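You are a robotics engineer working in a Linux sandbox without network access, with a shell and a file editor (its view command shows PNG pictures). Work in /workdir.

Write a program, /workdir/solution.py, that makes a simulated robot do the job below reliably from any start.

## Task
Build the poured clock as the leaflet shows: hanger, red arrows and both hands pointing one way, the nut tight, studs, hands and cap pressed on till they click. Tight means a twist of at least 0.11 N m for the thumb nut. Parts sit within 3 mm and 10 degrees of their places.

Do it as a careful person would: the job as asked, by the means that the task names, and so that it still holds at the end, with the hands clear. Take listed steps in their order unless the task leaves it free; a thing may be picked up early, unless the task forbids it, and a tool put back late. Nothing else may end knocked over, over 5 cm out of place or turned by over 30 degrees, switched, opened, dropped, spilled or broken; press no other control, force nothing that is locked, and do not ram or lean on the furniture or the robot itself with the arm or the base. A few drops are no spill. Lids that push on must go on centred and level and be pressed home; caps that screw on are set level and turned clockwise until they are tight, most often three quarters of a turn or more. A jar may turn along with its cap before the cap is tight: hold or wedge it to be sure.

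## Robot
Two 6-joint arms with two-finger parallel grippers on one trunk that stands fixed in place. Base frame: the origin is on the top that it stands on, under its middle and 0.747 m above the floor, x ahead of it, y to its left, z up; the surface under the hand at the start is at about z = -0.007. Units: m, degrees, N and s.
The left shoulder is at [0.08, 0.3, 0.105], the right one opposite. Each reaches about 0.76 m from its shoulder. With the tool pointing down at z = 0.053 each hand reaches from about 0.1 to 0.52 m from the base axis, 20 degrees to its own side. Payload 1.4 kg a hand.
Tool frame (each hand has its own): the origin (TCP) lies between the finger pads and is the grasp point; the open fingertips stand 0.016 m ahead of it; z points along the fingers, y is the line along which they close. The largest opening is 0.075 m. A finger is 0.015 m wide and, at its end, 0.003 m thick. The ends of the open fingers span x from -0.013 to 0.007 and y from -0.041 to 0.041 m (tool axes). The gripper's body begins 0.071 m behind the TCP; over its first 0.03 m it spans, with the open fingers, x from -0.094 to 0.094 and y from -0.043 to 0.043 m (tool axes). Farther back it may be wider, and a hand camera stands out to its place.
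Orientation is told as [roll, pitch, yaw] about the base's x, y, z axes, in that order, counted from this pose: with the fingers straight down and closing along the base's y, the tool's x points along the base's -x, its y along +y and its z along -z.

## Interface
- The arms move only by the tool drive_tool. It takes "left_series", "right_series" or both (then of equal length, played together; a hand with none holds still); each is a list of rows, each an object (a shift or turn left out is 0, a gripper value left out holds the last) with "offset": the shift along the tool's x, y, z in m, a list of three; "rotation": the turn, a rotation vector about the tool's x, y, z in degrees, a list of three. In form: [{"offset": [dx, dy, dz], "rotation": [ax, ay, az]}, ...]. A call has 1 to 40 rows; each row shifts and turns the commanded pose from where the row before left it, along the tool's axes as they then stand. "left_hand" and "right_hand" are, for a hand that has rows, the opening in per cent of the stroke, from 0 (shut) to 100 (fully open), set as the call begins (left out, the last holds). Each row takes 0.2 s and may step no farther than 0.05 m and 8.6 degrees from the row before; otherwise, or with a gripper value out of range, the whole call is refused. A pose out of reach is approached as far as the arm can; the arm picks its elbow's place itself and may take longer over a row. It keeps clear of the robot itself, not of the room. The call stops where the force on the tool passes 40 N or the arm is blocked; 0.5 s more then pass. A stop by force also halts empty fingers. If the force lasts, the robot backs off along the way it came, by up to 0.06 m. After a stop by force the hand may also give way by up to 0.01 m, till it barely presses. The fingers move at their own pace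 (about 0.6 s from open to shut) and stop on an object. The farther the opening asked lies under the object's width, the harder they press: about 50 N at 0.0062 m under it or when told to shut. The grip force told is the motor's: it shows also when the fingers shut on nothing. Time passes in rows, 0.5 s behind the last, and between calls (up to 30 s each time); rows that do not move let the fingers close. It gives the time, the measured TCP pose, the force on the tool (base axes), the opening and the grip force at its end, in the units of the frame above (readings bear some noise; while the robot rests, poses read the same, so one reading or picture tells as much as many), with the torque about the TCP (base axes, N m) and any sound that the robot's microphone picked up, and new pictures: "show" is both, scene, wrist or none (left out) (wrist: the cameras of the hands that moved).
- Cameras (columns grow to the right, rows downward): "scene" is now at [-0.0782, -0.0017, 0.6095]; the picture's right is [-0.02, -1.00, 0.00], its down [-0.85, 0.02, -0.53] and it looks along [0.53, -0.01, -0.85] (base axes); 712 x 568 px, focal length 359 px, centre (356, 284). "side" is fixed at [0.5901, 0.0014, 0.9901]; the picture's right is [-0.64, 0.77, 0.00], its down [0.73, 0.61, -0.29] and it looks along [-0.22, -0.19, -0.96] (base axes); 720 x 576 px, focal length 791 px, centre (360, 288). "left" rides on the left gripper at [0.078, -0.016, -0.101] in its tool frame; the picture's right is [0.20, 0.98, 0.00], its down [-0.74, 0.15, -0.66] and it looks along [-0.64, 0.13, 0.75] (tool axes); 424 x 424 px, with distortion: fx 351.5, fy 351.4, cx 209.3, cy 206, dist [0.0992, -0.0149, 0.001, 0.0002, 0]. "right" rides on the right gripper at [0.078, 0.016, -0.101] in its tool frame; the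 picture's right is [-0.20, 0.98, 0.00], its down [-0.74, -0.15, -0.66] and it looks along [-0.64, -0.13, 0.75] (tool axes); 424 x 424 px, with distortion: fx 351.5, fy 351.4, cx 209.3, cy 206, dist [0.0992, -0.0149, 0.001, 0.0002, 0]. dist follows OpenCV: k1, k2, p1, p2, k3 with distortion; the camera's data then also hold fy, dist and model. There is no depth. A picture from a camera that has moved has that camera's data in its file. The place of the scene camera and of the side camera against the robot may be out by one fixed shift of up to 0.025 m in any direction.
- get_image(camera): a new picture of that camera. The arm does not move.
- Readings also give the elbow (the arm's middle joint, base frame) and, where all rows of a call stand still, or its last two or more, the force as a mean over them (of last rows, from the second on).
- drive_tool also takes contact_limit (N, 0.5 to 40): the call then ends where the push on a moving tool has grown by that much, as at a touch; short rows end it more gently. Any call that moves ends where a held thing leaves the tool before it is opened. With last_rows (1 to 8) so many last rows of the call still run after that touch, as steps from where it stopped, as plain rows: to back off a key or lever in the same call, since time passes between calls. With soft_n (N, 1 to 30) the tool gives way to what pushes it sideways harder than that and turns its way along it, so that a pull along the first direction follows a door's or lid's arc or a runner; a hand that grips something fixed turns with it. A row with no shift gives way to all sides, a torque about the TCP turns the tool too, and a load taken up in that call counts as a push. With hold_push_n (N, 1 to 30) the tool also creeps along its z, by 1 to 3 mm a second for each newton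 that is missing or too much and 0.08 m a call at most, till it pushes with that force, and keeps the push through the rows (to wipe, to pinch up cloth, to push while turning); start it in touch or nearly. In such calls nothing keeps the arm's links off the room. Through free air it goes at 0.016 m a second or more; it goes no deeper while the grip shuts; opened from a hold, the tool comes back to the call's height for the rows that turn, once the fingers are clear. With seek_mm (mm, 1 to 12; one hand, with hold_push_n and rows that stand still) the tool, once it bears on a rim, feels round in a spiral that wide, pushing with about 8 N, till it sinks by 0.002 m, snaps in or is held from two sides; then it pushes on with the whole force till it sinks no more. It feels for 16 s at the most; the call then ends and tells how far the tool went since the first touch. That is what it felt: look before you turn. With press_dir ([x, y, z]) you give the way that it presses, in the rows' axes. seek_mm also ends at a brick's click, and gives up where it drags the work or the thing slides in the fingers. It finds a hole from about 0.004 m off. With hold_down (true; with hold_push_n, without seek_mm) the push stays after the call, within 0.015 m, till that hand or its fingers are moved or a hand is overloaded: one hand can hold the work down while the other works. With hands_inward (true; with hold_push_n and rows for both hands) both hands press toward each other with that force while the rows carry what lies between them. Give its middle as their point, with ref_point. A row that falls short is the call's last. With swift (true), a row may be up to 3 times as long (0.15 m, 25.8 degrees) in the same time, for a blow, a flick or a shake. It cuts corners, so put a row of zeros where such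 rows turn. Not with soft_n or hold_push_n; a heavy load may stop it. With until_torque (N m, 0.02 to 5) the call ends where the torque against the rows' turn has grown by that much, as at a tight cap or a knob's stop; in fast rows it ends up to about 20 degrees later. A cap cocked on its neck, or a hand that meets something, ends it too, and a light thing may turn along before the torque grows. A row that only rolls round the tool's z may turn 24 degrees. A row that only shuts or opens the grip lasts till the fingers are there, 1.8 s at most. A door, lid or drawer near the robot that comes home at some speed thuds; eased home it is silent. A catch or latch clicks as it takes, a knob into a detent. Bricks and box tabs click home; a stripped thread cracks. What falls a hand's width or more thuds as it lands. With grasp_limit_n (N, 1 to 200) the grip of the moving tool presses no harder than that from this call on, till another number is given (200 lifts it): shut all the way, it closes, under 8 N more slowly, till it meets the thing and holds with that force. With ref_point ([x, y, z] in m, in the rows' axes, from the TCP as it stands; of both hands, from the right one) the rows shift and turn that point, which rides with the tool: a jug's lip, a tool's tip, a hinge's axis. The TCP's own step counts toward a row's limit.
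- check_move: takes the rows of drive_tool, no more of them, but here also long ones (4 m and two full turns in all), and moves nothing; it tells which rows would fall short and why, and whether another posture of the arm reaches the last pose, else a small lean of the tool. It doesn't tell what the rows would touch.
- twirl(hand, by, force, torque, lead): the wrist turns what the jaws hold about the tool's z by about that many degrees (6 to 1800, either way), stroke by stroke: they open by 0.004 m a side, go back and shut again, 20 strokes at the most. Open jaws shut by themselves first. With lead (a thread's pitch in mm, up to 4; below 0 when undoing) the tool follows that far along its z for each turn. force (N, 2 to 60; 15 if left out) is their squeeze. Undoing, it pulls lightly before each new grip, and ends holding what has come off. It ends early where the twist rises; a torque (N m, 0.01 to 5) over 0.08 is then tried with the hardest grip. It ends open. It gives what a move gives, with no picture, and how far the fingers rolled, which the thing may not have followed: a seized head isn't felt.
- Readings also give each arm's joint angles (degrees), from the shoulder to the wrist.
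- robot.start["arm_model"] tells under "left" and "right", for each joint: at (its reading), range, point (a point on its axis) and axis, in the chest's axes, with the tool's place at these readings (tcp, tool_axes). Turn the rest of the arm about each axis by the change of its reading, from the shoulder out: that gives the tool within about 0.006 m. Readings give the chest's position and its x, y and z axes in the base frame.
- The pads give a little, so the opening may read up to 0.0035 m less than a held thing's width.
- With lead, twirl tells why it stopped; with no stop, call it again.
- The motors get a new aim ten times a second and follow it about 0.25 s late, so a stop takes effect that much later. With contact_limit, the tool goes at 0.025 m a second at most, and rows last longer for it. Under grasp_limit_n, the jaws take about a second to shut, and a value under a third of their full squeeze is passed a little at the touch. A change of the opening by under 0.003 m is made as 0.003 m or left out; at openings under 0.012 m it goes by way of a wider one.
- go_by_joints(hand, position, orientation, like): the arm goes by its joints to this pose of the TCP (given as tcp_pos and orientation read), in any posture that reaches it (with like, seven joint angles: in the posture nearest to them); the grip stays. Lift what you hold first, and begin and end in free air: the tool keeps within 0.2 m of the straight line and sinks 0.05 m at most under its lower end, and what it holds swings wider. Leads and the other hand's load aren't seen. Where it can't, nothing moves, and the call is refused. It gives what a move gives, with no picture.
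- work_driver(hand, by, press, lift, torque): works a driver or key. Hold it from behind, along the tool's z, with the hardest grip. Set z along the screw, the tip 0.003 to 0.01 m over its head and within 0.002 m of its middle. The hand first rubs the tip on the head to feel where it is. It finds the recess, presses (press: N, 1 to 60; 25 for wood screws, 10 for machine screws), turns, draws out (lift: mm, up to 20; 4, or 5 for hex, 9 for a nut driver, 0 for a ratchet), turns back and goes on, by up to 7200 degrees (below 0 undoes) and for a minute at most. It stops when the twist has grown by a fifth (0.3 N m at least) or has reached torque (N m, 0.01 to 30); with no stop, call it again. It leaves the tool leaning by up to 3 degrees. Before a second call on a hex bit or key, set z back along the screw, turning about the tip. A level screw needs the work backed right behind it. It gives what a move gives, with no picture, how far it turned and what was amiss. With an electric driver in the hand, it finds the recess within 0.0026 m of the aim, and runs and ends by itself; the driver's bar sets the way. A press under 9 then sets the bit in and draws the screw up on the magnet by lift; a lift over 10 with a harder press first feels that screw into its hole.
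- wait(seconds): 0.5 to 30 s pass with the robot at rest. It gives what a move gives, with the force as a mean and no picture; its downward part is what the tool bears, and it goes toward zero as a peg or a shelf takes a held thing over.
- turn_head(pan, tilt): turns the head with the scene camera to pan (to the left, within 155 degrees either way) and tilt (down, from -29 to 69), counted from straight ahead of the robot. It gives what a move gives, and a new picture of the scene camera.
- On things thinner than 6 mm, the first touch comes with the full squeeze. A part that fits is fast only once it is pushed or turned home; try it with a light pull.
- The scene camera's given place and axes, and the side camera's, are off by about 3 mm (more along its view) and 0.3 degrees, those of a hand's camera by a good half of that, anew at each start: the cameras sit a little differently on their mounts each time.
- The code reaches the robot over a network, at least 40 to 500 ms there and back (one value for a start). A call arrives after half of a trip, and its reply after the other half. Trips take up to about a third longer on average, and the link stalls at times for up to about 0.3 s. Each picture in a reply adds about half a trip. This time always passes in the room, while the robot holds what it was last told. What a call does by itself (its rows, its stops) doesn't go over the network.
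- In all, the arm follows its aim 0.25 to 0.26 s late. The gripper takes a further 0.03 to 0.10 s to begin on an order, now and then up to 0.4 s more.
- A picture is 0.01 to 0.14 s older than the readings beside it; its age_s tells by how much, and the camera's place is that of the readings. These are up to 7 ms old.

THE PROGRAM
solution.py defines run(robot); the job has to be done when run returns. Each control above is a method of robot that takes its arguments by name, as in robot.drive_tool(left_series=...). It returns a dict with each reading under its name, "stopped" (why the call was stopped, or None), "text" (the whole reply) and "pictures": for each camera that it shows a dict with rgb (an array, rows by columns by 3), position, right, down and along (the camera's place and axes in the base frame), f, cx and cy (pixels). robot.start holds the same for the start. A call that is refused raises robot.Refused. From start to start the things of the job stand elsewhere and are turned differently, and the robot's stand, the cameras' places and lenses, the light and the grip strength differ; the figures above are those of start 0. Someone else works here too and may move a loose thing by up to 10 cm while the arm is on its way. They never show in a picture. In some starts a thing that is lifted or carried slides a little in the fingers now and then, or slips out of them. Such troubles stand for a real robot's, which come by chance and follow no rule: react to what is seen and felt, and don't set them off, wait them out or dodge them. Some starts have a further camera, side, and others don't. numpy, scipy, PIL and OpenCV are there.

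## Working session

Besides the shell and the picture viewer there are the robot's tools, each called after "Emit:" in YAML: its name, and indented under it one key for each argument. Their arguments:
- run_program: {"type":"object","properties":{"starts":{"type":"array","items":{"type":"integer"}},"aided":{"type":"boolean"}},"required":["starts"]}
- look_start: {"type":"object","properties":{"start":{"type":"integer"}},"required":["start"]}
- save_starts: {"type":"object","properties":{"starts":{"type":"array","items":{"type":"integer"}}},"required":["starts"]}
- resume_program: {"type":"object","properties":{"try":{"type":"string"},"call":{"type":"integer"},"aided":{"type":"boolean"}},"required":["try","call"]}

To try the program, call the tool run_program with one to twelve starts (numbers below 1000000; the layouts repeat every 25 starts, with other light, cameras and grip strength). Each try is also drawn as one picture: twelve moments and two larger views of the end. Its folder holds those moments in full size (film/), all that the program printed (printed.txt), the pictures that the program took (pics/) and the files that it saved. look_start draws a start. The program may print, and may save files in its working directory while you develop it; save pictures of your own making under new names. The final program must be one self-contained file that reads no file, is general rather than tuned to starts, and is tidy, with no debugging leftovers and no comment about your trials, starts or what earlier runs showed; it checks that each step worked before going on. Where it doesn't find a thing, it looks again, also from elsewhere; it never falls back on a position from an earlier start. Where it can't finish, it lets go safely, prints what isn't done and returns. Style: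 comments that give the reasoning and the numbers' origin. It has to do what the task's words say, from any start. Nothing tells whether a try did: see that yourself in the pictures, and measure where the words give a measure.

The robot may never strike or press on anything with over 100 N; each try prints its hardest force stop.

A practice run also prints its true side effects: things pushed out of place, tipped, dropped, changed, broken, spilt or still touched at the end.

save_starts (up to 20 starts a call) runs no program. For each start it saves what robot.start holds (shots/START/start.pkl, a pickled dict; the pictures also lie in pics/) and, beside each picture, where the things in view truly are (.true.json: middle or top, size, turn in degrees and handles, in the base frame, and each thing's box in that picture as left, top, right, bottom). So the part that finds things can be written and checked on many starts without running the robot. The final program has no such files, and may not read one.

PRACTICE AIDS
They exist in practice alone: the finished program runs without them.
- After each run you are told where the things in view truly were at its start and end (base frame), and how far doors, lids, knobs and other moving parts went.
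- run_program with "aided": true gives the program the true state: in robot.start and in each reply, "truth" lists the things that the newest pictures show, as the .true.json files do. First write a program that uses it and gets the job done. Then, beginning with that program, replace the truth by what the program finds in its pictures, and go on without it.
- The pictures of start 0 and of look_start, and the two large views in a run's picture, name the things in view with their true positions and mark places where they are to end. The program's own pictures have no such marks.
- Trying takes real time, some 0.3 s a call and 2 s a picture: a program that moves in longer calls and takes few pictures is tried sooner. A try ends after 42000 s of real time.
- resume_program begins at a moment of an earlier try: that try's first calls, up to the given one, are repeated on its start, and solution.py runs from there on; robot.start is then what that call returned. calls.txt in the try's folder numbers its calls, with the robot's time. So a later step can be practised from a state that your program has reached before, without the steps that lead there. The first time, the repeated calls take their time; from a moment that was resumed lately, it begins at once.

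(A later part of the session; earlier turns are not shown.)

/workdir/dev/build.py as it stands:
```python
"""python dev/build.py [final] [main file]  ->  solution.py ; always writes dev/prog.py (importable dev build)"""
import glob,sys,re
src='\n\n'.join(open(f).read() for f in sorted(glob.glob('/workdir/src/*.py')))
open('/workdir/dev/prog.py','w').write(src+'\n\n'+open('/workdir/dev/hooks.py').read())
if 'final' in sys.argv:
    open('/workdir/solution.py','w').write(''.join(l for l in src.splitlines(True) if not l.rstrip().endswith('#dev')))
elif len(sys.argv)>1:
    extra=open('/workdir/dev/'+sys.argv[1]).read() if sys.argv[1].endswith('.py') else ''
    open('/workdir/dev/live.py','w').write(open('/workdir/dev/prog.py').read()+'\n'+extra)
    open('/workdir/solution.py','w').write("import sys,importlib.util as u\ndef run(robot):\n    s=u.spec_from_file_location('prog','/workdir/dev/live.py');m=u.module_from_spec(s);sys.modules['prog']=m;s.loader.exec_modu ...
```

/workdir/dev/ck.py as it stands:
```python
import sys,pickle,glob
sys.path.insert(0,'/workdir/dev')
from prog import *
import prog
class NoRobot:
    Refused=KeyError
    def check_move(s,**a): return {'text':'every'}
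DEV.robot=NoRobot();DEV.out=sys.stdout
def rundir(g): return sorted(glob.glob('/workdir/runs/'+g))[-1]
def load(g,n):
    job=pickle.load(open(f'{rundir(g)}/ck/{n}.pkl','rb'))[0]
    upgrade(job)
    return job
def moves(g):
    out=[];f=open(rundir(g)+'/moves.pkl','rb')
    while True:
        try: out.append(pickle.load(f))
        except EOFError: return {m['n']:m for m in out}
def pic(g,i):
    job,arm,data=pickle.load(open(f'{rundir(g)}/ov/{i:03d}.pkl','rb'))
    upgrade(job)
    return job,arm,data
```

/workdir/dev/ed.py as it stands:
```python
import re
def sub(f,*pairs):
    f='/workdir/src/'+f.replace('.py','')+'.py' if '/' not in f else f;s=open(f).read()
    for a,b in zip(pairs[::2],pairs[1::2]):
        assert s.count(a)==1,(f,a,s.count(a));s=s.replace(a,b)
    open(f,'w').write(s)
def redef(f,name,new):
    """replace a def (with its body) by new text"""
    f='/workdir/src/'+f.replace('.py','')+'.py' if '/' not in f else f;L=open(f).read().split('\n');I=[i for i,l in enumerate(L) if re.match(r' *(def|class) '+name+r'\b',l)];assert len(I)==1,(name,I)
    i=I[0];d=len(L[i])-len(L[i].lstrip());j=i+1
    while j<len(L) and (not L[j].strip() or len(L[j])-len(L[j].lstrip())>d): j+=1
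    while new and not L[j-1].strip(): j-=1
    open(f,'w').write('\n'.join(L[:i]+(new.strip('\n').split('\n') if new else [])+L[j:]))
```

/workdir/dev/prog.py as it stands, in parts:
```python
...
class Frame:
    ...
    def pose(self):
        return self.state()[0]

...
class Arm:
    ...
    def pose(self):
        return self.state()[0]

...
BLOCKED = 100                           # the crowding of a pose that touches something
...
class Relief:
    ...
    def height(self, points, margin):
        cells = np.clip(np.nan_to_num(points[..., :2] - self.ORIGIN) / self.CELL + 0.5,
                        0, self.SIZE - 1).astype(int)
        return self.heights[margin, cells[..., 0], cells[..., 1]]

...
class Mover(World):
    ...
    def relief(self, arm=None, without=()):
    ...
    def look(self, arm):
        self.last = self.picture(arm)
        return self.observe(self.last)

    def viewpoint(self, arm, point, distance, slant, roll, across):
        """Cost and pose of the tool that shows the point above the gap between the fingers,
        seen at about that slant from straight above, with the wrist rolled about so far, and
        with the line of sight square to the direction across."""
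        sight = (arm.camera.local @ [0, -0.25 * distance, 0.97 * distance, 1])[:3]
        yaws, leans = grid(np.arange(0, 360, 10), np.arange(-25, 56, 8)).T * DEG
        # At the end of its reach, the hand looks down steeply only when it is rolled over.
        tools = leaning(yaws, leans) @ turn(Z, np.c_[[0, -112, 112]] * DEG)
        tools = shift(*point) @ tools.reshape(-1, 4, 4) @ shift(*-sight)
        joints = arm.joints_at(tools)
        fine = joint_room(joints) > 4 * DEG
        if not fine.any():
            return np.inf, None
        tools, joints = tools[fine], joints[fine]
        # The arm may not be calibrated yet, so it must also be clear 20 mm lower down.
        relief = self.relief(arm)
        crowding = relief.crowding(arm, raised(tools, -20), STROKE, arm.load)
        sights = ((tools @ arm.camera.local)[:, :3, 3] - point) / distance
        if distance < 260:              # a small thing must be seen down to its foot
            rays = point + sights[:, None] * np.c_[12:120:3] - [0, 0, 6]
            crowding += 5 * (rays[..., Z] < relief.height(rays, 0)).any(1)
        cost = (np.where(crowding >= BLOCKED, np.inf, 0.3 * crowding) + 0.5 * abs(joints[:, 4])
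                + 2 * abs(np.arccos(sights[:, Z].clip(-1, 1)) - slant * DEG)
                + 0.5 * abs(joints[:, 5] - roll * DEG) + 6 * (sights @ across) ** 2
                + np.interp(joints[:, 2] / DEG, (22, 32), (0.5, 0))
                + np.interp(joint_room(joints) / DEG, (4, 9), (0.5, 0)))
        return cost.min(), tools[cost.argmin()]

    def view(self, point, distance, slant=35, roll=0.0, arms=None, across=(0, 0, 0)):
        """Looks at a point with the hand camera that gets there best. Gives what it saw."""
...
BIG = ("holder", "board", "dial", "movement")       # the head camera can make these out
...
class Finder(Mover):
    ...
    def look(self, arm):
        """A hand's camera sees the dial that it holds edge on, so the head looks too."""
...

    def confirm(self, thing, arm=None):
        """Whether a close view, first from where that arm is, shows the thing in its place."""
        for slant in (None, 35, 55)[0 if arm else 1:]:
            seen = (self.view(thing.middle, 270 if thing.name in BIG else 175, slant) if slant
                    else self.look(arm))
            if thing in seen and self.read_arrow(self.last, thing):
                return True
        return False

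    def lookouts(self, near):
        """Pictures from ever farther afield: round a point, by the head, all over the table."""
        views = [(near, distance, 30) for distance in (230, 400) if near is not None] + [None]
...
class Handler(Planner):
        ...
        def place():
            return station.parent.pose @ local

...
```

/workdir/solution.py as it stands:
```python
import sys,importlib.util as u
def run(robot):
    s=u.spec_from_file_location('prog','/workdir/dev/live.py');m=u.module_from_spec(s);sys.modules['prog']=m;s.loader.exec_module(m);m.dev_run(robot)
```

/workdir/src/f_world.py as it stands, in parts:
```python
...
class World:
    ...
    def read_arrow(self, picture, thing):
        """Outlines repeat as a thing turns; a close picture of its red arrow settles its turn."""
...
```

```bash
cd /workdir/dev; ./E <<'X'
from ed import *
sub('g_motion',
'''        if distance < 260:              # a small thing must be seen down to its foot
            rays = point + sights[:, None] * np.c_[12:120:3] - [0, 0, 6]
            crowding += 5 * (rays[..., Z] < relief.height(rays, 0)).any(1)
''','''        if distance < 260:
            # A small thing should be seen down to its foot. From under 170 mm the fingers allow
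            # only flat views; if those are barred, one from farther off is better.
            rays = point + sights[:, None] * np.c_[12:120:3] - [0, 0, 6]
            barred = (rays[..., Z] < relief.height(rays, 0)).any(1)
            crowding += barred * (BLOCKED if distance < 170 else 5)
''')
redef('h_search','confirm','''    def confirm(self, thing, arm=None):
        """Whether a close view, first from where that arm is, shows the thing in its place.
        The last two are from its sides, since the shaft can hide an arrow or a blade."""
        if arm and thing in self.look(arm) and self.read_arrow(self.last, thing):
            return True
        for slant, across in ((35, (0, 0, 0)), (55, (0, 0, 0)), *zip((20, 40), thing.pose[:3, :2].T)):
            seen = self.view(thing.middle, 270 if thing.name in BIG else 175, slant, across=across)
            if thing in seen and self.read_arrow(self.last, thing):
                return True
        return False
''')
X
python build.py run; ./E <<'X'
from ck import *
j,arm,data=pic('079_start54',13)
t=j.kit['movement']
for sl,ac in ((35,(0,0,0)),(55,(0,0,0)),(20,t.pose[:3,0]),(40,t.pose[:3,1])):
    c,T=j.viewpoint(arm,t.middle,270,sl,0,ac);s=((T@arm.camera.local)[:3,3]-t.middle)/270;print(round(c,2),s@t.pose[:3,:3])
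j,arm,data=pic('079_start58',23)
point=np.array([383,-269,5.6])
for d in (140,170):
  for sl,ro in((65,60),(45,-60)):
    c,t=j.viewpoint(arm,point,d,sl,ro,(0,0,0));s=((t@arm.camera.local)[:3,3]-point)/d;print(d,c,s)
X
```

```text
0.2 [-0.03 -0.56  0.83]
0.15 [-0.1  -0.84  0.54]
0.63 [-0.03 -0.56  0.83]
1.17 [-0.53 -0.16  0.83]
140 inf [-0.16  0.09  0.99]
140 inf [-0.16  0.09  0.99]
170 0.8820564552597244 [-0.84  0.09  0.54]
170 0.4175042267725365 [-0.41 -0.52  0.75]
```

```bash
cd /workdir/runs; for d in 0[0-6]* 07[0-7]*; do rm -rf $d/ov $d/ck $d/film; done; du -sh .; df -h . | tail -1
```

```text
14G	.
/dev/vda        252G   16G   66G  20% /
```

Emit:
run_program:
  starts: [54,58,66,68,69,72,73,74,75,76,78,79]
  aided: true

```text
start 54: the program ran to its end; ended at 1079 s after 747 calls; force stops 0; side effects: none; picture: runs/080_start54/film.png
truly, at the start (base frame, m): clock holder middle [0.547, -0.199, 0.014], turned -141.0 degrees; clock movement middle [0.417, -0.461, 0.026], turned -109.0 degrees; steel hanger middle [0.633, -0.351, 0.017], turned -44.0 degrees; rubber washer middle [0.537, -0.452, 0.017], turned -134.0 degrees; poured dial middle [0.293, -0.057, 0.035], turned -72.0 degrees; steel washer middle [0.573, -0.486, 0.017], turned -134.0 degrees; thumb nut middle [0.609, -0.521, 0.02], turned -134.0 degrees; hour stud middle [0.738, -0.337, 0.005], turned 80.0 degrees; hour stud middle [0.49, -0.368, 0.005], turned -20.0 degrees; hour stud middle [0.675, -0.299, 0.005], turned -28.0 degrees; hour stud middle [0.509, -0.529, 0.005], turned 18.0 degrees; hour hand middle [0.693, -0.383, 0.019], turned 136.0 degrees; minute hand middle [0.719, -0.428, 0.019], turned 136.0 degrees; red cap middle [0.226, -0.342,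 0.004], turned -151.0 degrees; leaflet middle [0.661, 0.003, 0.131], turned -52.0 degrees
truly, at the end (base frame, m): clock holder middle [0.547, -0.199, 0.014], turned -141.0 degrees; clock movement middle [0.539, -0.188, 0.038], turned -141.0 degrees; steel hanger middle [0.553, -0.207, 0.027], turned -145.0 degrees; rubber washer middle [0.539, -0.188, 0.03], turned -100.0 degrees; poured dial middle [0.539, -0.188, 0.033], turned -141.0 degrees; steel washer middle [0.539, -0.188, 0.037], turned -114.0 degrees; thumb nut middle [0.539, -0.188, 0.042], turned -115.0 degrees; hour stud middle [0.577, -0.235, 0.038], turned 108.0 degrees; hour stud middle [0.586, -0.15, 0.038], turned -42.0 degrees; hour stud middle [0.492, -0.225, 0.038], turned -30.0 degrees; hour stud middle [0.502, -0.141, 0.038], turned 66.0 degrees; hour hand middle [0.55, -0.201, 0.052], turned -140.0 degrees; minute hand middle [0.56, -0.21, 0.059], turned -136.0 degrees; red cap middle [0.539, -0.188, 0.068], turned -102.0 degrees
The clock is built.

start 58: the program ran to its end; ended at 968 s after 620 calls; force stops 0; side effects: none; picture: runs/080_start58/film.png
truly, at the start (base frame, m): clock holder middle [0.405, 0.092, 0.013], turned 176.0 degrees; clock movement middle [0.23, 0.154, 0.026], turned 48.0 degrees; steel hanger middle [0.484, -0.106, 0.016], turned -91.0 degrees; rubber washer middle [0.345, -0.104, 0.017], turned 179.0 degrees; poured dial middle [0.446, 0.36, 0.035], turned -112.0 degrees; steel washer middle [0.344, -0.154, 0.016], turned 179.0 degrees; thumb nut middle [0.343, -0.204, 0.019], turned 179.0 degrees; hour stud middle [0.388, -0.297, 0.004], turned 80.0 degrees; hour stud middle [0.255, -0.199, 0.004], turned -146.0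 degrees; hour stud middle [0.391, -0.264, 0.004], turned 133.0 degrees; hour stud middle [0.17, 0.034, 0.004], turned 35.0 degrees; hour hand middle [0.501, -0.172, 0.018], turned 89.0 degrees; minute hand middle [0.486, -0.222, 0.018], turned 89.0 degrees; red cap middle [0.416, -0.039, 0.003], turned -144.0 degrees; parts board middle [0.429, -0.166, 0.01], turned -91.0 degrees; leaflet middle [0.677, 0.015, 0.13], turned -88.0 degrees
truly, at the end (base frame, m): clock holder middle [0.405, 0.092, 0.013], turned 176.0 degrees; clock movement middle [0.406, 0.105, 0.038], turned 176.0 degrees; steel hanger middle [0.405, 0.081, 0.027], turned 176.0 degrees; rubber washer middle [0.407, 0.105, 0.029], turned -170.0 degrees; poured dial middle [0.407, 0.105, 0.033], turned 174.0 degrees; steel washer middle [0.407, 0.105, 0.036], turned -153.0 degrees; thumb nut middle [0.406, 0.105, 0.041], turned -167.0 degrees; hour stud middle [0.413, 0.164, 0.037], turned 133.0 degrees; hour stud middle [0.401, 0.045, 0.037], turned -124.0 degrees; hour stud middle [0.467, 0.098, 0.037], turned 116.0 degrees; hour stud middle [0.347, 0.111, 0.037], turned 67.0 degrees; hour hand middle [0.405, 0.089, 0.051], turned 176.0 degrees; minute hand middle [0.405, 0.075, 0.058], turned 176.0 degrees; red cap middle [0.406, 0.105, 0.067], turned -129.0 degrees; wooden puck middle [0.446, 0.359, 0.015], turned -152.0 degrees; parts board middle [0.429, -0.166, 0.01], turned -91.0 degrees
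The clock is built.

start 66: the program ran to its end; ended at 918 s after 598 calls; force stops 0; side effects: none; picture: runs/080_start66/film.png
truly, at the start (base frame, m): clock holder middle [0.387, 0.133, 0.008], turned -84.0 degrees; clock movement middle [0.242, 0.081, 0.02], turned 8.0 degrees; steel hanger middle [0.519, -0.119, 0.01], turned -82.0 degrees; rubber washer middle [0.381, -0.138, 0.011], turned -172.0 degrees; poured dial middle [0.344, 0.349, 0.029], turned -140.0 degrees; steel washer middle [0.388, -0.187, 0.01], turned -172.0 degrees; thumb nut middle [0.395, -0.237, 0.013], turned -172.0 degrees; hour stud middle [0.526, 0.006, -0.002], turned 106.0 degrees; hour stud middle [0.243, -0.006, -0.002], turned -111.0 degrees; hour stud middle [0.164, 0.089, -0.002], turned -64.0 degrees; hour stud middle [0.277, -0.02, -0.002], turned -150.0 degrees; hour hand middle [0.545, -0.181, 0.013], turned 98.0 degrees; minute hand middle [0.538, -0.232, 0.013], turned 98.0 degrees; red cap middle [0.312, -0.003, -0.003], turned 158.0 degrees; parts board middle [0.473, -0.185, 0.004], turned -82.0 degrees; leaflet middle [0.656, 0.161, 0.124], turned -89.0 degrees
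truly, at the end (base frame, m): clock holder middle [0.387, 0.133, 0.008], turned -84.0 degrees; clock movement middle [0.374, 0.132, 0.032], turned -83.0 degrees; steel hanger middle [0.399, 0.136, 0.021], turned -83.0 degrees; rubber washer middle [0.375, 0.132, 0.023], turned -157.0 degrees; poured dial middle [0.374, 0.132, 0.027], turned -87.0 degrees; steel washer middle [0.375, 0.132, 0.03], turned -141.0 degrees; thumb nut middle [0.374, 0.132, 0.035], turned -129.0 degrees; hour stud middle [0.434, 0.136, 0.032], turned 89.0 degrees; hour stud middle [0.371, 0.192, 0.032], turned -67.0 degrees; hour stud middle [0.378, 0.073, 0.032], turned -31.0 degrees; hour stud middle [0.315, 0.129, 0.032], turned -127.0 degrees; hour hand middle [0.39, 0.134, 0.045], turned -83.0 degrees; minute hand middle [0.404, 0.135, 0.052], turned -84.0 degrees; red cap middle [0.374, 0.132, 0.061], turned 174.0 degrees; wooden puck middle [0.344, 0.348, 0.009], turned -180.0 degrees; parts board middle [0.473, -0.186, 0.004], turned -82.0 degrees
The clock is built.

start 68: the program ran to its end; ended at 1360 s after 753 calls; force stops 0; side effects: none; picture: runs/080_start68/film.png
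truly, at the start (base frame, m): clock holder middle [0.444, 0.102, 0.011], turned 10.0 degrees; clock movement middle [0.164, 0.283, 0.023], turned -80.0 degrees; steel hanger middle [0.451, -0.132, 0.013], turned -106.0 degrees; rubber washer middle [0.318, -0.093, 0.014], turned 164.0 degrees; poured dial middle [0.391, 0.348, 0.032], turned -146.0 degrees; steel washer middle [0.304, -0.141, 0.013], turned 164.0 degrees; thumb nut middle [0.29, -0.189, 0.016], turned 164.0 degrees; hour stud middle [0.188, 0.141, 0.001], turned 160.0 degrees; hour stud middle [0.174, 0.021, 0.001], turned 164.0 degrees; hour stud middle [0.335, 0.043, 0.001], turned 47.0 degrees; hour stud middle [0.281, 0.045, 0.001], turned 83.0 degrees; hour hand middle [0.45, -0.199, 0.015], turned 74.0 degrees; minute hand middle [0.423, -0.243, 0.015], turned 74.0 degrees; red cap middle [0.313, 0.091, 0.0], turned -152.0 degrees; parts board middle [0.383, -0.174, 0.007], turned -106.0 degrees; leaflet middle [0.66, 0.094, 0.127], turned -86.0 degrees
truly, at the end (base frame, m): clock holder middle [0.444, 0.102, 0.011], turned 10.0 degrees; clock movement middle [0.447, 0.09, 0.035], turned 10.0 degrees; steel hanger middle [0.444, 0.113, 0.024], turned 7.0 degrees; rubber washer middle [0.447, 0.09, 0.026], turned -179.0 degrees; poured dial middle [0.447, 0.089, 0.03], turned 6.0 degrees; steel washer middle [0.447, 0.089, 0.033], turned -177.0 degrees; thumb nut middle [0.447, 0.09, 0.038], turned -179.0 degrees; hour stud middle [0.506, 0.095, 0.035], turned 176.0 degrees; hour stud middle [0.453, 0.03, 0.035], turned -161.0 degrees; hour stud middle [0.387, 0.083, 0.035], turned 51.0 degrees; hour stud middle [0.44, 0.149, 0.035], turned 109.0 degrees; hour hand middle [0.444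, 0.106, 0.048], turned 8.0 degrees; minute hand middle [0.441, 0.119, 0.055], turned 10.0 degrees; red cap middle [0.447, 0.09, 0.064], turned 107.0 degrees; wooden puck middle [0.391, 0.347, 0.012], turned 174.0 degrees; parts board middle [0.382, -0.174, 0.007], turned -106.0 degrees
a pose is out of the right arm's reach
the minute hand is not seen where it should be
The clock is built.

start 69: the program ran to its end; ended at 1366 s after 942 calls; force stops 0; side effects: none; picture: runs/080_start69/film.png
truly, at the start (base frame, m): clock holder middle [0.317, 0.087, 0.013], turned 91.0 degrees; clock movement middle [0.119, 0.063, 0.025], turned 37.0 degrees; steel hanger middle [0.365, -0.125, 0.015], turned -80.0 degrees; rubber washer middle [0.228, -0.148, 0.016], turned -170.0 degrees; poured dial middle [0.28, 0.299, 0.034], turned -110.0 degrees; steel washer middle [0.236, -0.197, 0.016], turned -170.0 degrees; thumb nut middle [0.245, -0.246, 0.019], turned -170.0 degrees; hour stud middle [0.318, -0.171, 0.012], turned 156.0 degrees; hour stud middle [0.165, -0.02, 0.004], turned 99.0 degrees; hour stud middle [0.173, -0.119, 0.004], turned 9.0 degrees; hour stud middle [0.48, -0.233, 0.004], turned -128.0 degrees; hour hand middle [0.393, -0.186, 0.018], turned 100.0 degrees; minute hand middle [0.388, -0.237, 0.018], turned 100.0 degrees; red cap middle [0.119, 0.356, 0.003], turned 112.0 degrees; wooden puck middle [0.28, 0.299, 0.014], turned -150.0 degrees; parts board middle [0.322, -0.193, 0.009], turned -80.0 degrees
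truly, at the end (base frame, m): clock holder middle [0.317, 0.087, 0.013], turned 91.0 degrees; clock movement middle [0.33, 0.087, 0.037], turned 92.0 degrees; steel hanger middle [0.305, 0.086, 0.026], turned 90.0 degrees; rubber washer middle [0.329, 0.087, 0.028], turned -158.0 degrees; poured dial middle [0.329, 0.086, 0.032], turned 88.0 degrees; steel washer middle [0.329, 0.087, 0.036], turned -146.0 degrees; thumb nut middle [0.33, 0.087, 0.04], turned -108.0 degrees; hour stud middle [0.327, 0.026, 0.037], turned -176.0 degrees; hour stud middle [0.269, 0.089, 0.037], turned 127.0 degrees; hour stud middle [0.332, 0.146, 0.037], turned 58.0 degrees; hour stud middle [0.389, 0.084, 0.037], turned -90.0 degrees; hour hand middle [0.313, 0.086, 0.051], turned 94.0 degrees; minute hand middle [0.299, 0.086, 0.057], turned 92.0 degrees; red cap middle [0.114, 0.298, 0.003], turned 112.0 degrees; wooden puck middle [0.28, 0.299, 0.014], turned -150.0 degrees; parts board middle [0.322, -0.193, 0.009], turned -80.0 degrees
the hanger is not seen where it should be
the cap is nowhere to be seen
the cap is nowhere to be seen
the cap is nowhere to be seen
the cap is nowhere to be seen
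Stopping: the cap could not be put in its place.
Not done: cap

start 72: the program ran to its end; ended at 1107 s after 698 calls; force stops 0; side effects: none; picture: runs/080_start72/film.png
truly, at the start (base frame, m): clock holder middle [0.422, -0.221, 0.016], turned -53.0 degrees; clock movement middle [0.252, -0.262, 0.028], turned 32.0 degrees; steel hanger middle [0.454, -0.423, 0.018], turned -28.0 degrees; rubber washer middle [0.389, -0.546, 0.019], turned -118.0 degrees; poured dial middle [0.209, -0.079, 0.037], turned -71.0 degrees; steel washer middle [0.434, -0.57, 0.018], turned -118.0 degrees; thumb nut middle [0.478, -0.593, 0.021], turned -118.0 degrees; hour stud middle [0.322, -0.347, 0.006], turned 0.0 degrees; hour stud middle [0.638, -0.579, 0.006], turned 174.0 degrees; hour stud middle [0.36, -0.484, 0.006], turned -15.0 degrees; hour hand middle [0.52, -0.438, 0.021], turned 152.0 degrees; minute hand middle [0.558, -0.474, 0.021], turned 152.0 degrees; parts board middle [0.482, -0.499, 0.012], turned -28.0 degrees; wooden puck middle [0.209, -0.079, 0.017], turned -111.0 degrees
truly, at the end (base frame, m): clock holder middle [0.422, -0.221, 0.016], turned -53.0 degrees; clock movement middle [0.412, -0.23, 0.04], turned -52.0 degrees; steel hanger middle [0.431, -0.216, 0.029], turned -56.0 degrees; rubber washer middle [0.411, -0.23, 0.031], turned -77.0 degrees; poured dial middle [0.411, -0.23, 0.035], turned -56.0 degrees; steel washer middle [0.412, -0.23, 0.038], turned -79.0 degrees; thumb nut middle [0.412, -0.23, 0.043], turned -70.0 degrees; hour stud middle [0.361, -0.263, 0.04], turned 15.0 degrees; hour stud middle [0.445, -0.28, 0.04], turned -164.0 degrees; hour stud middle [0.378, -0.18, 0.04], turned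 -136.0 degrees; hour hand middle [0.425, -0.22, 0.053], turned -53.0 degrees; minute hand middle [0.436, -0.211, 0.06], turned -52.0 degrees; wooden puck middle [0.209, -0.079, 0.017], turned -111.0 degrees
the stud is not seen where it should be
the stud is not seen where it should be
the stud is not seen where it should be
The clock is built.

start 73: the program ran to its end; ended at 1592 s after 1017 calls; force stops 0; side effects: none; picture: runs/080_start73/film.png
truly, at the start (base frame, m): clock holder middle [0.204, 0.092, 0.013], turned 126.0 degrees; clock movement middle [0.215, -0.202, 0.025], turned -38.0 degrees; steel hanger middle [0.391, -0.296, 0.015], turned -92.0 degrees; rubber washer middle [0.252, -0.292, 0.016], turned 178.0 degrees; poured dial middle [0.408, 0.194, 0.034], turned -153.0 degrees; steel washer middle [0.251, -0.342, 0.015], turned 178.0 degrees; thumb nut middle [0.249, -0.392, 0.019], turned 178.0 degrees; hour stud middle [0.168, -0.283, 0.003], turned 148.0 degrees; hour stud middle [0.462, -0.376, 0.003], turned 91.0 degrees; hour stud middle [0.182, -0.407, 0.003], turned 6.0 degrees; hour hand middle [0.407, -0.362, 0.018], turned 88.0 degrees; minute hand middle [0.391, -0.411, 0.018], turned 88.0 degrees; red cap middle [0.302, -0.209, 0.003], turned 98.0 degrees; wooden puck middle [0.408, 0.194, 0.014], turned 167.0 degrees; parts board middle [0.335, -0.354, 0.009], turned -92.0 degrees; leaflet middle [0.627, -0.086, 0.129], turned -92.0 degrees
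truly, at the end (base frame, m): clock holder middle [0.204, 0.092, 0.013], turned 126.0 degrees; clock movement middle [0.215, 0.099, 0.037], turned 126.0 degrees; steel hanger middle [0.196, 0.084, 0.026], turned 128.0 degrees; rubber washer middle [0.214, 0.099, 0.028], turned -106.0 degrees; poured dial middle [0.214, 0.099, 0.032], turned 125.0 degrees; thumb nut middle [0.215, 0.099, 0.04], turned -107.0 degrees; hour stud middle [0.165, 0.064, 0.037], turned -177.0 degrees; hour stud middle [0.179, 0.148, 0.037], turned 176.0 degrees; hour stud middle [0.263, 0.134, 0.037], turned 165.0 degrees; hour stud middle [0.249, 0.05, 0.037], turned 81.0 degrees; hour hand middle [0.202, 0.089, 0.051], turned 126.0 degrees; minute hand middle [0.19, 0.081, 0.057], turned 126.0 degrees; red cap middle [0.215, 0.099, 0.067], turned 43.0 degrees; parts board middle [0.335, -0.354, 0.009], turned -92.0 degrees; wooden puck middle [0.408, 0.195, 0.014], turned 167.0 degrees
the left arm stopped: stopped in row 3 (left hand): the held thing left the tool; the commanded pose is now the measured one
the hanger has left the fingers
the stud is not seen where it should be
the stud is not seen where it should be
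The clock is built.

start 74: the program ran to its end; ended at 928 s after 637 calls; force stops 0; side effects: none; picture: runs/080_start74/film.png
truly, at the start (base frame, m): clock holder middle [0.33, 0.068, 0.008], turned -89.0 degrees; clock movement middle [0.178, 0.04, 0.02], turned -99.0 degrees; steel hanger middle [0.302, -0.122, 0.01], turned -97.0 degrees; rubber washer middle [0.164, -0.105, 0.011], turned 173.0 degrees; poured dial middle [0.354, 0.282, 0.029], turned -139.0 degrees; steel washer middle [0.158, -0.155, 0.01], turned 173.0 degrees; thumb nut middle [0.152, -0.205, 0.013], turned 173.0 degrees; hour stud middle [0.463, 0.079, -0.002], turned -76.0 degrees; hour stud middle [0.474, -0.12, -0.002], turned -106.0 degrees; hour stud middle [0.445, -0.015, -0.002], turned -25.0 degrees; hour stud middle [0.089, 0.036, -0.002], turned -79.0 degrees; hour hand middle [0.312, -0.188, 0.012], turned 83.0 degrees; minute hand middle [0.292, -0.236, 0.012], turned 83.0 degrees; red cap middle [0.209, 0.26, -0.003], turned -178.0 degrees; wooden puck middle [0.354, 0.282, 0.009], turned -179.0 degrees; parts board middle [0.241, -0.175, 0.004], turned -97.0 degrees
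truly, at the end (base frame, m): clock holder middle [0.33, 0.068, 0.008], turned -89.0 degrees; clock movement middle [0.318, 0.068, 0.032], turned -88.0 degrees; steel hanger middle [0.341, 0.067, 0.021], turned -92.0 degrees; rubber washer middle [0.318, 0.068, 0.023], turned -158.0 degrees; poured dial middle [0.318, 0.067, 0.027], turned -93.0 degrees; thumb nut middle [0.318, 0.068, 0.035], turned -45.0 degrees; hour stud middle [0.258, 0.07, 0.031], turned -57.0 degrees; hour stud middle [0.378, 0.064, 0.032], turned -58.0 degrees; hour stud middle [0.315, 0.007, 0.031], turned -17.0 degrees; hour stud middle [0.321, 0.127, 0.032], turned -41.0 degrees; hour hand middle [0.334, 0.068, 0.045], turned -88.0 degrees; minute hand middle [0.348, 0.068, 0.052], turned -89.0 degrees; red cap middle [0.318, 0.068, 0.061], turned 114.0 degrees; wooden puck middle [0.354, 0.281, 0.009], turned -179.0 degrees; parts board middle [0.241, -0.175, 0.004], turned -97.0 degrees
The clock is built.

start 75: the program ran to its end; ended at 1313 s after 768 calls; force stops 0; side effects: none; picture: runs/080_start75/film.png
truly, at the start (base frame, m): clock holder middle [0.371, 0.011, 0.013], turned -53.0 degrees; clock movement middle [0.315, -0.196, 0.025], turned -53.0 degrees; steel hanger middle [0.57, -0.124, 0.015], turned -48.0 degrees; rubber washer middle [0.467, -0.217, 0.016], turned -138.0 degrees; poured dial middle [0.213, -0.055, 0.034], turned -116.0 degrees; steel washer middle [0.5, -0.254, 0.015], turned -138.0 degrees; thumb nut middle [0.534, -0.291, 0.019], turned -138.0 degrees; hour stud middle [0.638, -0.319, 0.003], turned 139.0 degrees; hour stud middle [0.446, -0.341, 0.003], turned 168.0 degrees; hour stud middle [0.555, -0.325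, 0.011], turned 13.0 degrees; hour stud middle [0.401, -0.176, 0.003], turned 38.0 degrees; hour hand middle [0.627, -0.16, 0.018], turned 132.0 degrees; minute hand middle [0.65, -0.207, 0.018], turned 132.0 degrees; red cap middle [0.269, -0.144, 0.003], turned -133.0 degrees; parts board middle [0.57, -0.205, 0.009], turned -48.0 degrees; wooden puck middle [0.213, -0.055, 0.014], turned -156.0 degrees
truly, at the end (base frame, m): clock holder middle [0.371, 0.011, 0.013], turned -53.0 degrees; clock movement middle [0.361, 0.003, 0.037], turned -53.0 degrees; steel hanger middle [0.382, 0.015, 0.026], turned -60.0 degrees; rubber washer middle [0.361, 0.003, 0.028], turned -114.0 degrees; poured dial middle [0.361, 0.003, 0.032], turned -56.0 degrees; steel washer middle [0.361, 0.003, 0.035], turned -98.0 degrees; thumb nut middle [0.361, 0.003, 0.04], turned -104.0 degrees; hour stud middle [0.394, -0.047, 0.037], turned 172.0 degrees; hour stud middle [0.41, 0.037, 0.037], turned -128.0 degrees; hour stud middle [0.327, 0.052, 0.037], turned 65.0 degrees; hour stud middle [0.311, -0.031, 0.037], turned 63.0 degrees; hour hand middle [0.374, 0.013, 0.051], turned -53.0 degrees; minute hand middle [0.385, 0.021, 0.057], turned -53.0 degrees; red cap middle [0.361, 0.003, 0.067], turned -17.0 degrees; wooden puck middle [0.213, -0.054, 0.014], turned -156.0 degrees
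the stud is not seen where it should be
The clock is built.

start 76: the program ran to its end; ended at 1487 s after 977 calls; force stops 0; side effects: none; picture: runs/080_start76/film.png
truly, at the start (base frame, m): clock holder middle [0.33, 0.126, 0.009], turned -28.0 degrees; clock movement middle [0.136, 0.09, 0.021], turned 42.0 degrees; steel hanger middle [0.27, -0.088, 0.011], turned -80.0 degrees; rubber washer middle [0.133, -0.111, 0.012], turned -170.0 degrees; poured dial middle [0.252, 0.389, 0.03], turned -116.0 degrees; steel washer middle [0.142, -0.161, 0.011], turned -170.0 degrees; thumb nut middle [0.15, -0.21, 0.014], turned -170.0 degrees; hour stud middle [0.448, -0.043, -0.001], turned 27.0 degrees; hour stud middle [0.345, -0.11, -0.002], turned -81.0 degrees; hour stud middle [0.153, 0.012, -0.001], turned -6.0 degrees; hour stud middle [0.233, -0.287, -0.001], turned -136.0 degrees; hour hand middle [0.299, -0.149, 0.014], turned 100.0 degrees; minute hand middle [0.293, -0.201, 0.014], turned 100.0 degrees; red cap middle [0.135, 0.195, -0.002], turned 170.0 degrees; wooden puck middle [0.252, 0.389, 0.01], turned -156.0 degrees; leaflet middle [0.568, 0.141, 0.125], turned -84.0 degrees
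truly, at the end (base frame, m): clock holder middle [0.33, 0.126, 0.009], turned -28.0 degrees; clock movement middle [0.324, 0.114, 0.033], turned -28.0 degrees; steel hanger middle [0.335, 0.137, 0.022], turned -26.0 degrees; rubber washer middle [0.324, 0.115, 0.024], turned -155.0 degrees; poured dial middle [0.324, 0.114, 0.028], turned -26.0 degrees; steel washer middle [0.324, 0.115, 0.031], turned -90.0 degrees; thumb nut middle [0.324, 0.114, 0.036], turned -26.0 degrees; hour stud middle [0.351, 0.168, 0.033], turned 88.0 degrees; hour stud middle [0.271, 0.141, 0.033], turned -35.0 degrees; hour stud middle [0.378, 0.087, 0.033], turned 28.0 degrees; hour stud middle [0.298, 0.06, 0.033], turned -62.0 degrees; hour hand middle [0.332, 0.129, 0.046], turned -28.0 degrees; minute hand middle [0.339, 0.141, 0.053], turned -29.0 degrees; red cap middle [0.324, 0.114, 0.062], turned 161.0 degrees; wooden puck middle [0.252, 0.388, 0.01], turned -156.0 degrees; parts board middle [0.227, -0.156, 0.005], turned -80.0 degrees
the stud does not go into its place
The clock is built.

start 78: the program ran to its end; ended at 1233 s after 785 calls; force stops 0; side effects: none; picture: runs/080_start78/film.png
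truly, at the start (base frame, m): clock holder middle [0.32, -0.21, 0.016], turned -42.0 degrees; clock movement middle [0.096, -0.11, 0.028], turned 154.0 degrees; steel hanger middle [0.549, -0.205, 0.018], turned -52.0 degrees; rubber washer middle [0.44, -0.291, 0.019], turned -142.0 degrees; poured dial middle [0.206, -0.007, 0.037], turned -69.0 degrees; steel washer middle [0.471, -0.331, 0.018], turned -142.0 degrees; thumb nut middle [0.502, -0.37, 0.022], turned -142.0 degrees; hour stud middle [0.58, -0.136, 0.006], turned -84.0 degrees; hour stud middle [0.484, -0.109, 0.006], turned 158.0 degrees; hour stud middle [0.677, -0.195, 0.006], turned 171.0 degrees; hour stud middle [0.481, -0.435, 0.006], turned 32.0 degrees; hour hand middle [0.603, -0.246, 0.021], turned 128.0 degrees; minute hand middle [0.623, -0.293, 0.021], turned 128.0 degrees; parts board middle [0.544, -0.286, 0.012], turned -52.0 degrees; wooden puck middle [0.206, -0.007, 0.017], turned -109.0 degrees; leaflet middle [0.553, 0.095, 0.132], turned -38.0 degrees
truly, at the end (base frame, m): clock holder middle [0.32, -0.21, 0.016], turned -42.0 degrees; clock movement middle [0.311, -0.22, 0.04], turned -43.0 degrees; steel hanger middle [0.327, -0.201, 0.029], turned -41.0 degrees; rubber washer middle [0.312, -0.22, 0.031], turned -125.0 degrees; poured dial middle [0.311, -0.22, 0.035], turned -43.0 degrees; steel washer middle [0.312, -0.22, 0.038], turned -128.0 degrees; thumb nut middle [0.311, -0.22, 0.043], turned -114.0 degrees; hour stud middle [0.353, -0.176, 0.04], turned -87.0 degrees; hour stud middle [0.355, -0.261, 0.04], turned 144.0 degrees; hour stud middle [0.267, -0.178, 0.043], turned 149.0 degrees; hour hand middle [0.603, -0.246, 0.021], turned 128.0 degrees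; minute hand middle [0.623, -0.294, 0.021], turned 128.0 degrees; red cap middle [0.284, -0.047, 0.006], turned -52.0 degrees
the stud is not seen where it was set down
the stud is nowhere to be seen
the stud is nowhere to be seen
the stud is nowhere to be seen
Stopping: the stud could not be put in its place.
Not done: stud, stud, hour hand, minute hand, cap

start 79: the program ran to its end; ended at 1044 s after 697 calls; force stops 0; side effects: none; picture: runs/080_start79/film.png
truly, at the start (base frame, m): clock holder middle [0.547, -0.199, 0.016], turned -141.0 degrees; clock movement middle [0.417, -0.461, 0.028], turned -109.0 degrees; steel hanger middle [0.633, -0.351, 0.018], turned -44.0 degrees; rubber washer middle [0.537, -0.452, 0.019], turned -134.0 degrees; poured dial middle [0.293, -0.057, 0.037], turned -72.0 degrees; steel washer middle [0.573, -0.486, 0.018], turned -134.0 degrees; thumb nut middle [0.609, -0.521, 0.021], turned -134.0 degrees; hour stud middle [0.738, -0.337, 0.006], turned 80.0 degrees; hour stud middle [0.49, -0.368, 0.006], turned -20.0 degrees; hour stud middle [0.675, -0.299, 0.006], turned -28.0 degrees; hour hand middle [0.693, -0.383, 0.021], turned 136.0 degrees; minute hand middle [0.719, -0.428, 0.021], turned 136.0 degrees; red cap middle [0.226, -0.342, 0.005], turned -151.0 degrees; wooden puck middle [0.293, -0.057, 0.017], turned -112.0 degrees; leaflet middle [0.661, 0.003, 0.132], turned -52.0 degrees
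truly, at the end (base frame, m): clock holder middle [0.547, -0.199, 0.016], turned -141.0 degrees; clock movement middle [0.539, -0.19, 0.04], turned -141.0 degrees; steel hanger middle [0.554, -0.209, 0.029], turned -141.0 degrees; rubber washer middle [0.539, -0.19, 0.031], turned -107.0 degrees; poured dial middle [0.539, -0.19, 0.035], turned -139.0 degrees; steel washer middle [0.539, -0.19, 0.038], turned -104.0 degrees; thumb nut middle [0.539, -0.19, 0.043], turned -129.0 degrees; hour stud middle [0.494, -0.229, 0.04], turned 107.0 degrees; hour stud middle [0.579, -0.235, 0.04], turned 1.0 degrees; hour stud middle [0.585, -0.151, 0.04], turned -26.0 degrees; hour hand middle [0.549, -0.202, 0.053], turned -141.0 degrees; minute hand middle [0.558, -0.213, 0.06], turned -140.0 degrees; red cap middle [0.539, -0.19, 0.069], turned -102.0 degrees; wooden puck middle [0.293, -0.057, 0.017], turned -112.0 degrees
The clock is built.
```

```bash
cd /workdir; ls runs | tail -15; wc -l src/*.py; cd runs/080_start69; cut -c1-220 log.txt | tail -60
```

```text
079_start61
079_start62
079_start64
080_start54
080_start58
080_start66
080_start68
080_start69
080_start72
080_start73
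080_start74
080_start75
080_start76
080_start78
080_start79
   142 src/a_base.py
   261 src/b_shapes.py
   111 src/c_belief.py
   294 src/d_vision.py
   290 src/e_arm.py
   215 src/f_world.py
   220 src/g_motion.py
   243 src/h_search.py
   321 src/i_planning.py
   420 src/j_handling.py
   164 src/k_job.py
  2681 total
  c863 l 18r at [269.7 297.8 390. ] lag [-2.  -1.8  0.3] F [-0. -1.  2.] op 74.9   
  c865 r 11r at [280.4 -66.1 224. ] lag [-0.1  0.6 -1.4] F [ 0. -1.  0.] op 75.0 {'right_hand': 100.0}  
   p272:  dial(222 0.91 1.0 m0.7) boar(85 0.98 0.9 m0.9) hold(88 0.76 0.6 m1.1) minu(82 0.83 0.8 m0.7) hour(36 0.97 0.1 m0.5) hour(34 0.97 0.1 m0.2) thum(30 0.93 0.9 m0.7) stud(22 0.91 0.7 m0.2) stud(24 0.96 0.7 m0.3) st
  c867 r 9r at [ 350.3 -280.   197.3] lag [ 0.1 -1.3  1.2] F [-0.  1. -1.] op 75.0 {'right_hand': 100.0}  
   p273:  boar(31 1.00 0.7 m0.7)
TROUBLE the cap is nowhere to be seen
== trouble call 868 real 1625s cpu 89s
  c869 r 3r at [ 350.7 -279.   197.8] lag [ 0.  -0.2  0.6] F [-1.  0. -2.] op 75.0 {'right_hand': 100.0}  
  c870 r 11r at [ 351.  -278.5  258.4] lag [0.1 0.6 0.2] F [-1. -1. -2.] op 75.0   
  c871 r 3r at [ 378.6 -275.9  266.1] lag [1.8 0.5 0.6] F [-1.  1.  0.] op 75.0   
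  c872 r 12r at [271.5  22.  137.9] lag [ 0.8  1.9 -2.6] F [ 0. -1.  0.] op 75.0 {'right_hand': 100.0}  
   p274:  dial(324 0.92 0.9 m0.4) hold(169 0.80 0.8 m1.9) minu(111 0.82 0.8 m0.2) minu(112 0.85 0.8 m0.1) thum(38 0.95 0.9 m0.4) hour(42 0.95 0.1 m0.3) hour(42 0.95 0.1 m0.2) stud(33 1.00 0.7 m0.9) stud(24 1.00 0.7 m0.1)
  c875 r 13r at [ 267.5 -304.4  392. ] lag [-1.1 -0.4  0.9] F [-1.  0. -2.] op 75.0   
  c880 l 12r at [344.5 124.9 136.1] lag [-1.9 -2.3 -3.1] F [-0.  1. -0.] op 74.9 {'left_hand': 100.0}  
   p275:  dial(159 0.99 0.9 m0.7) minu(85 0.92 0.8 m1.1) thum(48 0.92 0.9 m0.8) hour(43 0.98 0.5 m0.2) hold(36 0.92 0.5 m1.1) stud(37 1.00 0.7 m0.9) stud(34 0.94 0.7 m0.4) stud(27 0.96 0.7 m0.0)
  c883 l 10r at [270.2 295.6 389.6] lag [-2.   1.6  1. ] F [-0. -2. -2.] op 74.9   
  c885 r 11r at [ 341.6 -230.3  133.4] lag [-1.2  0.4 -2.8] F [-0. -1.  1.] op 75.0 {'right_hand': 100.0}  
   p276:  boar(287 0.98 0.9 m1.0)
  c888 r 9r at [ 270.4 -304.6  391.8] lag [-2.6  0.7  2.1] F [ 1.  1. -2.] op 75.0   
  c890 l 14r at [ 50.4 181.2 110.8] lag [-3.3  1.5 -0.3] F [ 0. -0.  0.] op 74.9 {'left_hand': 100.0}  
   p277:  hold(98 0.94 0.9 m0.7) boar(73 1.00 0.8 m1.1) dial(38 0.97 0.7 m1.4)
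  c893 l 8r at [137.8 210.8 111. ] lag [-0.3 -0.5  0.7] F [-1. -0. -0.] op 74.9 {'left_hand': 100.0}  
   p278:  hold(148 0.68 0.9 m1.0) hold(146 0.75 0.9 m0.6) dial(141 0.96 0.8 m1.0) puck(19 0.95 0.5 m1.3) thum(23 0.83 0.6 m0.7) stud(22 1.00 0.2 m0.4) stud(22 1.00 0.4 m0.2)
  c896 l 7r at [185.1 287.6 112.9] lag [0.3 1.3 0.8] F [-1.  0. -1.] op 74.9 {'left_hand': 100.0}  
   p279:  puck(92 0.64 1.0 m0.8) puck(93 0.66 1.0 m0.8)
  c899 l 11r at [148.9 375.5 111.4] lag [ 0.   0.1 -0.9] F [ 1. -0.  1.] op 74.9 {'left_hand': 100.0}  
   p280: 
  c902 l 7r at [ 72.5 424.8 112.3] lag [-1.4  0.8  1.5] F [ 0. -1. -0.] op 74.9 {'left_hand': 100.0}  
   p281: 
  c905 l 17r at [268.2 296.3 388.1] lag [-0.4 -1.2  2.3] F [-0.  1.  2.] op 74.9   
  c907 r 15r at [  51.8 -153.   115.5] lag [-2.9 -1.5 -0.6] F [-0.  0.  0.] op 75.0 {'right_hand': 100.0}  
   p282:  boar(26 1.00 0.5 m0.5)
  c910 r 5r at [ 138.1 -194.4  112.8] lag [ 0.3 -1.1 -0.4] F [ 0.  0. -1.] op 75.0 {'right_hand': 100.0}  
   p283:  boar(353 0.97 0.9 m0.8) hold(55 0.96 0.5 m0.7)
  c913 r 11r at [ 174.4 -280.4  108.4] lag [-0.4 -0.3  0.1] F [1. 1. 0.] op 75.0 {'right_hand': 100.0}  
   p284:  boar(176 0.99 0.9 m0.9)
  c916 r 9r at [ 270.6 -303.8  388.4] lag [-1.1 -0.5  2.5] F [ 0.  0. -3.] op 75.0   
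  c918 l 11r at [281.6  68.2 224.9] lag [-1.3 -2.8 -2.3] F [-0. -0.  1.] op 74.9 {'left_hand': 100.0}  
   p285:  boar(295 0.98 0.9 m0.4) dial(183 0.95 0.6 m0.5) minu(113 0.89 0.9 m0.6) hour(46 0.83 0.5 m0.3) hour(47 0.85 0.5 m0.1) hold(47 0.87 0.8 m0.8) thum(36 0.86 0.7 m0.4) stud(24 0.88 0.7 m0.1) stud(24 1.00 0.7 m0.3) 
  c920 l 9r at [351.2 278.6 197.6] lag [-0.8  2.7  0.9] F [ 2. -1.  1.] op 74.9 {'left_hand': 100.0}  
   p286: 
  c923 l 14r at [293.6 522.4 224. ] lag [0.3 0.5 1. ] F [-0. -0. -1.] op 74.9 {'left_hand': 100.0}  
   p287: 
  c926 l 10r at [ 80.6 622.7 224.1] lag [0.2 0.7 1.2] F [1. 0. 0.] op 74.9 {'left_hand': 100.0}  
   p288: 
  c929 l 18r at [267.7 295.6 390.7] lag [-0.1  0.3 -0.4] F [ 0. -1.  1.] op 74.9   
  c931 r 11r at [282.  -65.6 224.4] lag [-1.6  0.1 -1.8] F [ 0. -0.  0.] op 75.0 {'right_hand': 100.0}  
   p289:  dial(225 0.93 0.9 m0.5) hold(88 0.83 0.6 m1.9) boar(92 0.99 0.9 m1.3) minu(87 0.86 0.8 m0.2) hour(35 0.97 0.1 m0.3) hour(33 0.94 0.1 m0.2) thum(30 0.97 0.9 m0.6) stud(23 0.91 0.7 m0.0) stud(20 1.00 0.6 m0.2) st
  c933 r 9r at [ 350.7 -280.   197.5] lag [-0.3 -1.4  1. ] F [ 0.  1. -0.] op 75.0 {'right_hand': 100.0}  
   p290:  boar(32 0.84 0.8 m2.6)
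TROUBLE the cap is nowhere to be seen
== trouble call 934 real 1691s cpu 95s
  c935 r 3r at [ 350.4 -277.6  197.6] lag [ 0.2 -0.4  0.7] F [ 0.  0. -1.] op 75.0 {'right_hand': 100.0}  
  c936 r 11r at [ 351.4 -276.2  257.1] lag [-0.6  0.6  1.2] F [-1.  0. -1.] op 75.0   
  c937 r 3r at [ 380.  -274.1  267. ] lag [ 0.8  0.7 -0.3] F [1. 0. 1.] op 75.0   
  c938 r 3r at [ 379.9 -274.4  267. ] lag [-1.1 -0.2 -0.4] F [1. 0. 2.] op 75.0 {'right_hand': 100.0}  
  c939 r 8r at [ 384.9 -273.1  305.9] lag [ 0.2  0.3 -0.3] F [-1. -0. -2.] op 75.0   
  c940 r 4r at [ 421.6 -269.8  324.2] lag [ 2.6  0.2 -0.1] F [-1.  0. -2.] op 75.0   
  c942 r 5r at [ 269.4 -303.5  391.5] lag [-1.3 -0.7 -0.3] F [ 1. -1.  2.] op 75.0   
end 942 calls 290 pictures real 1698s cpu 95s
```

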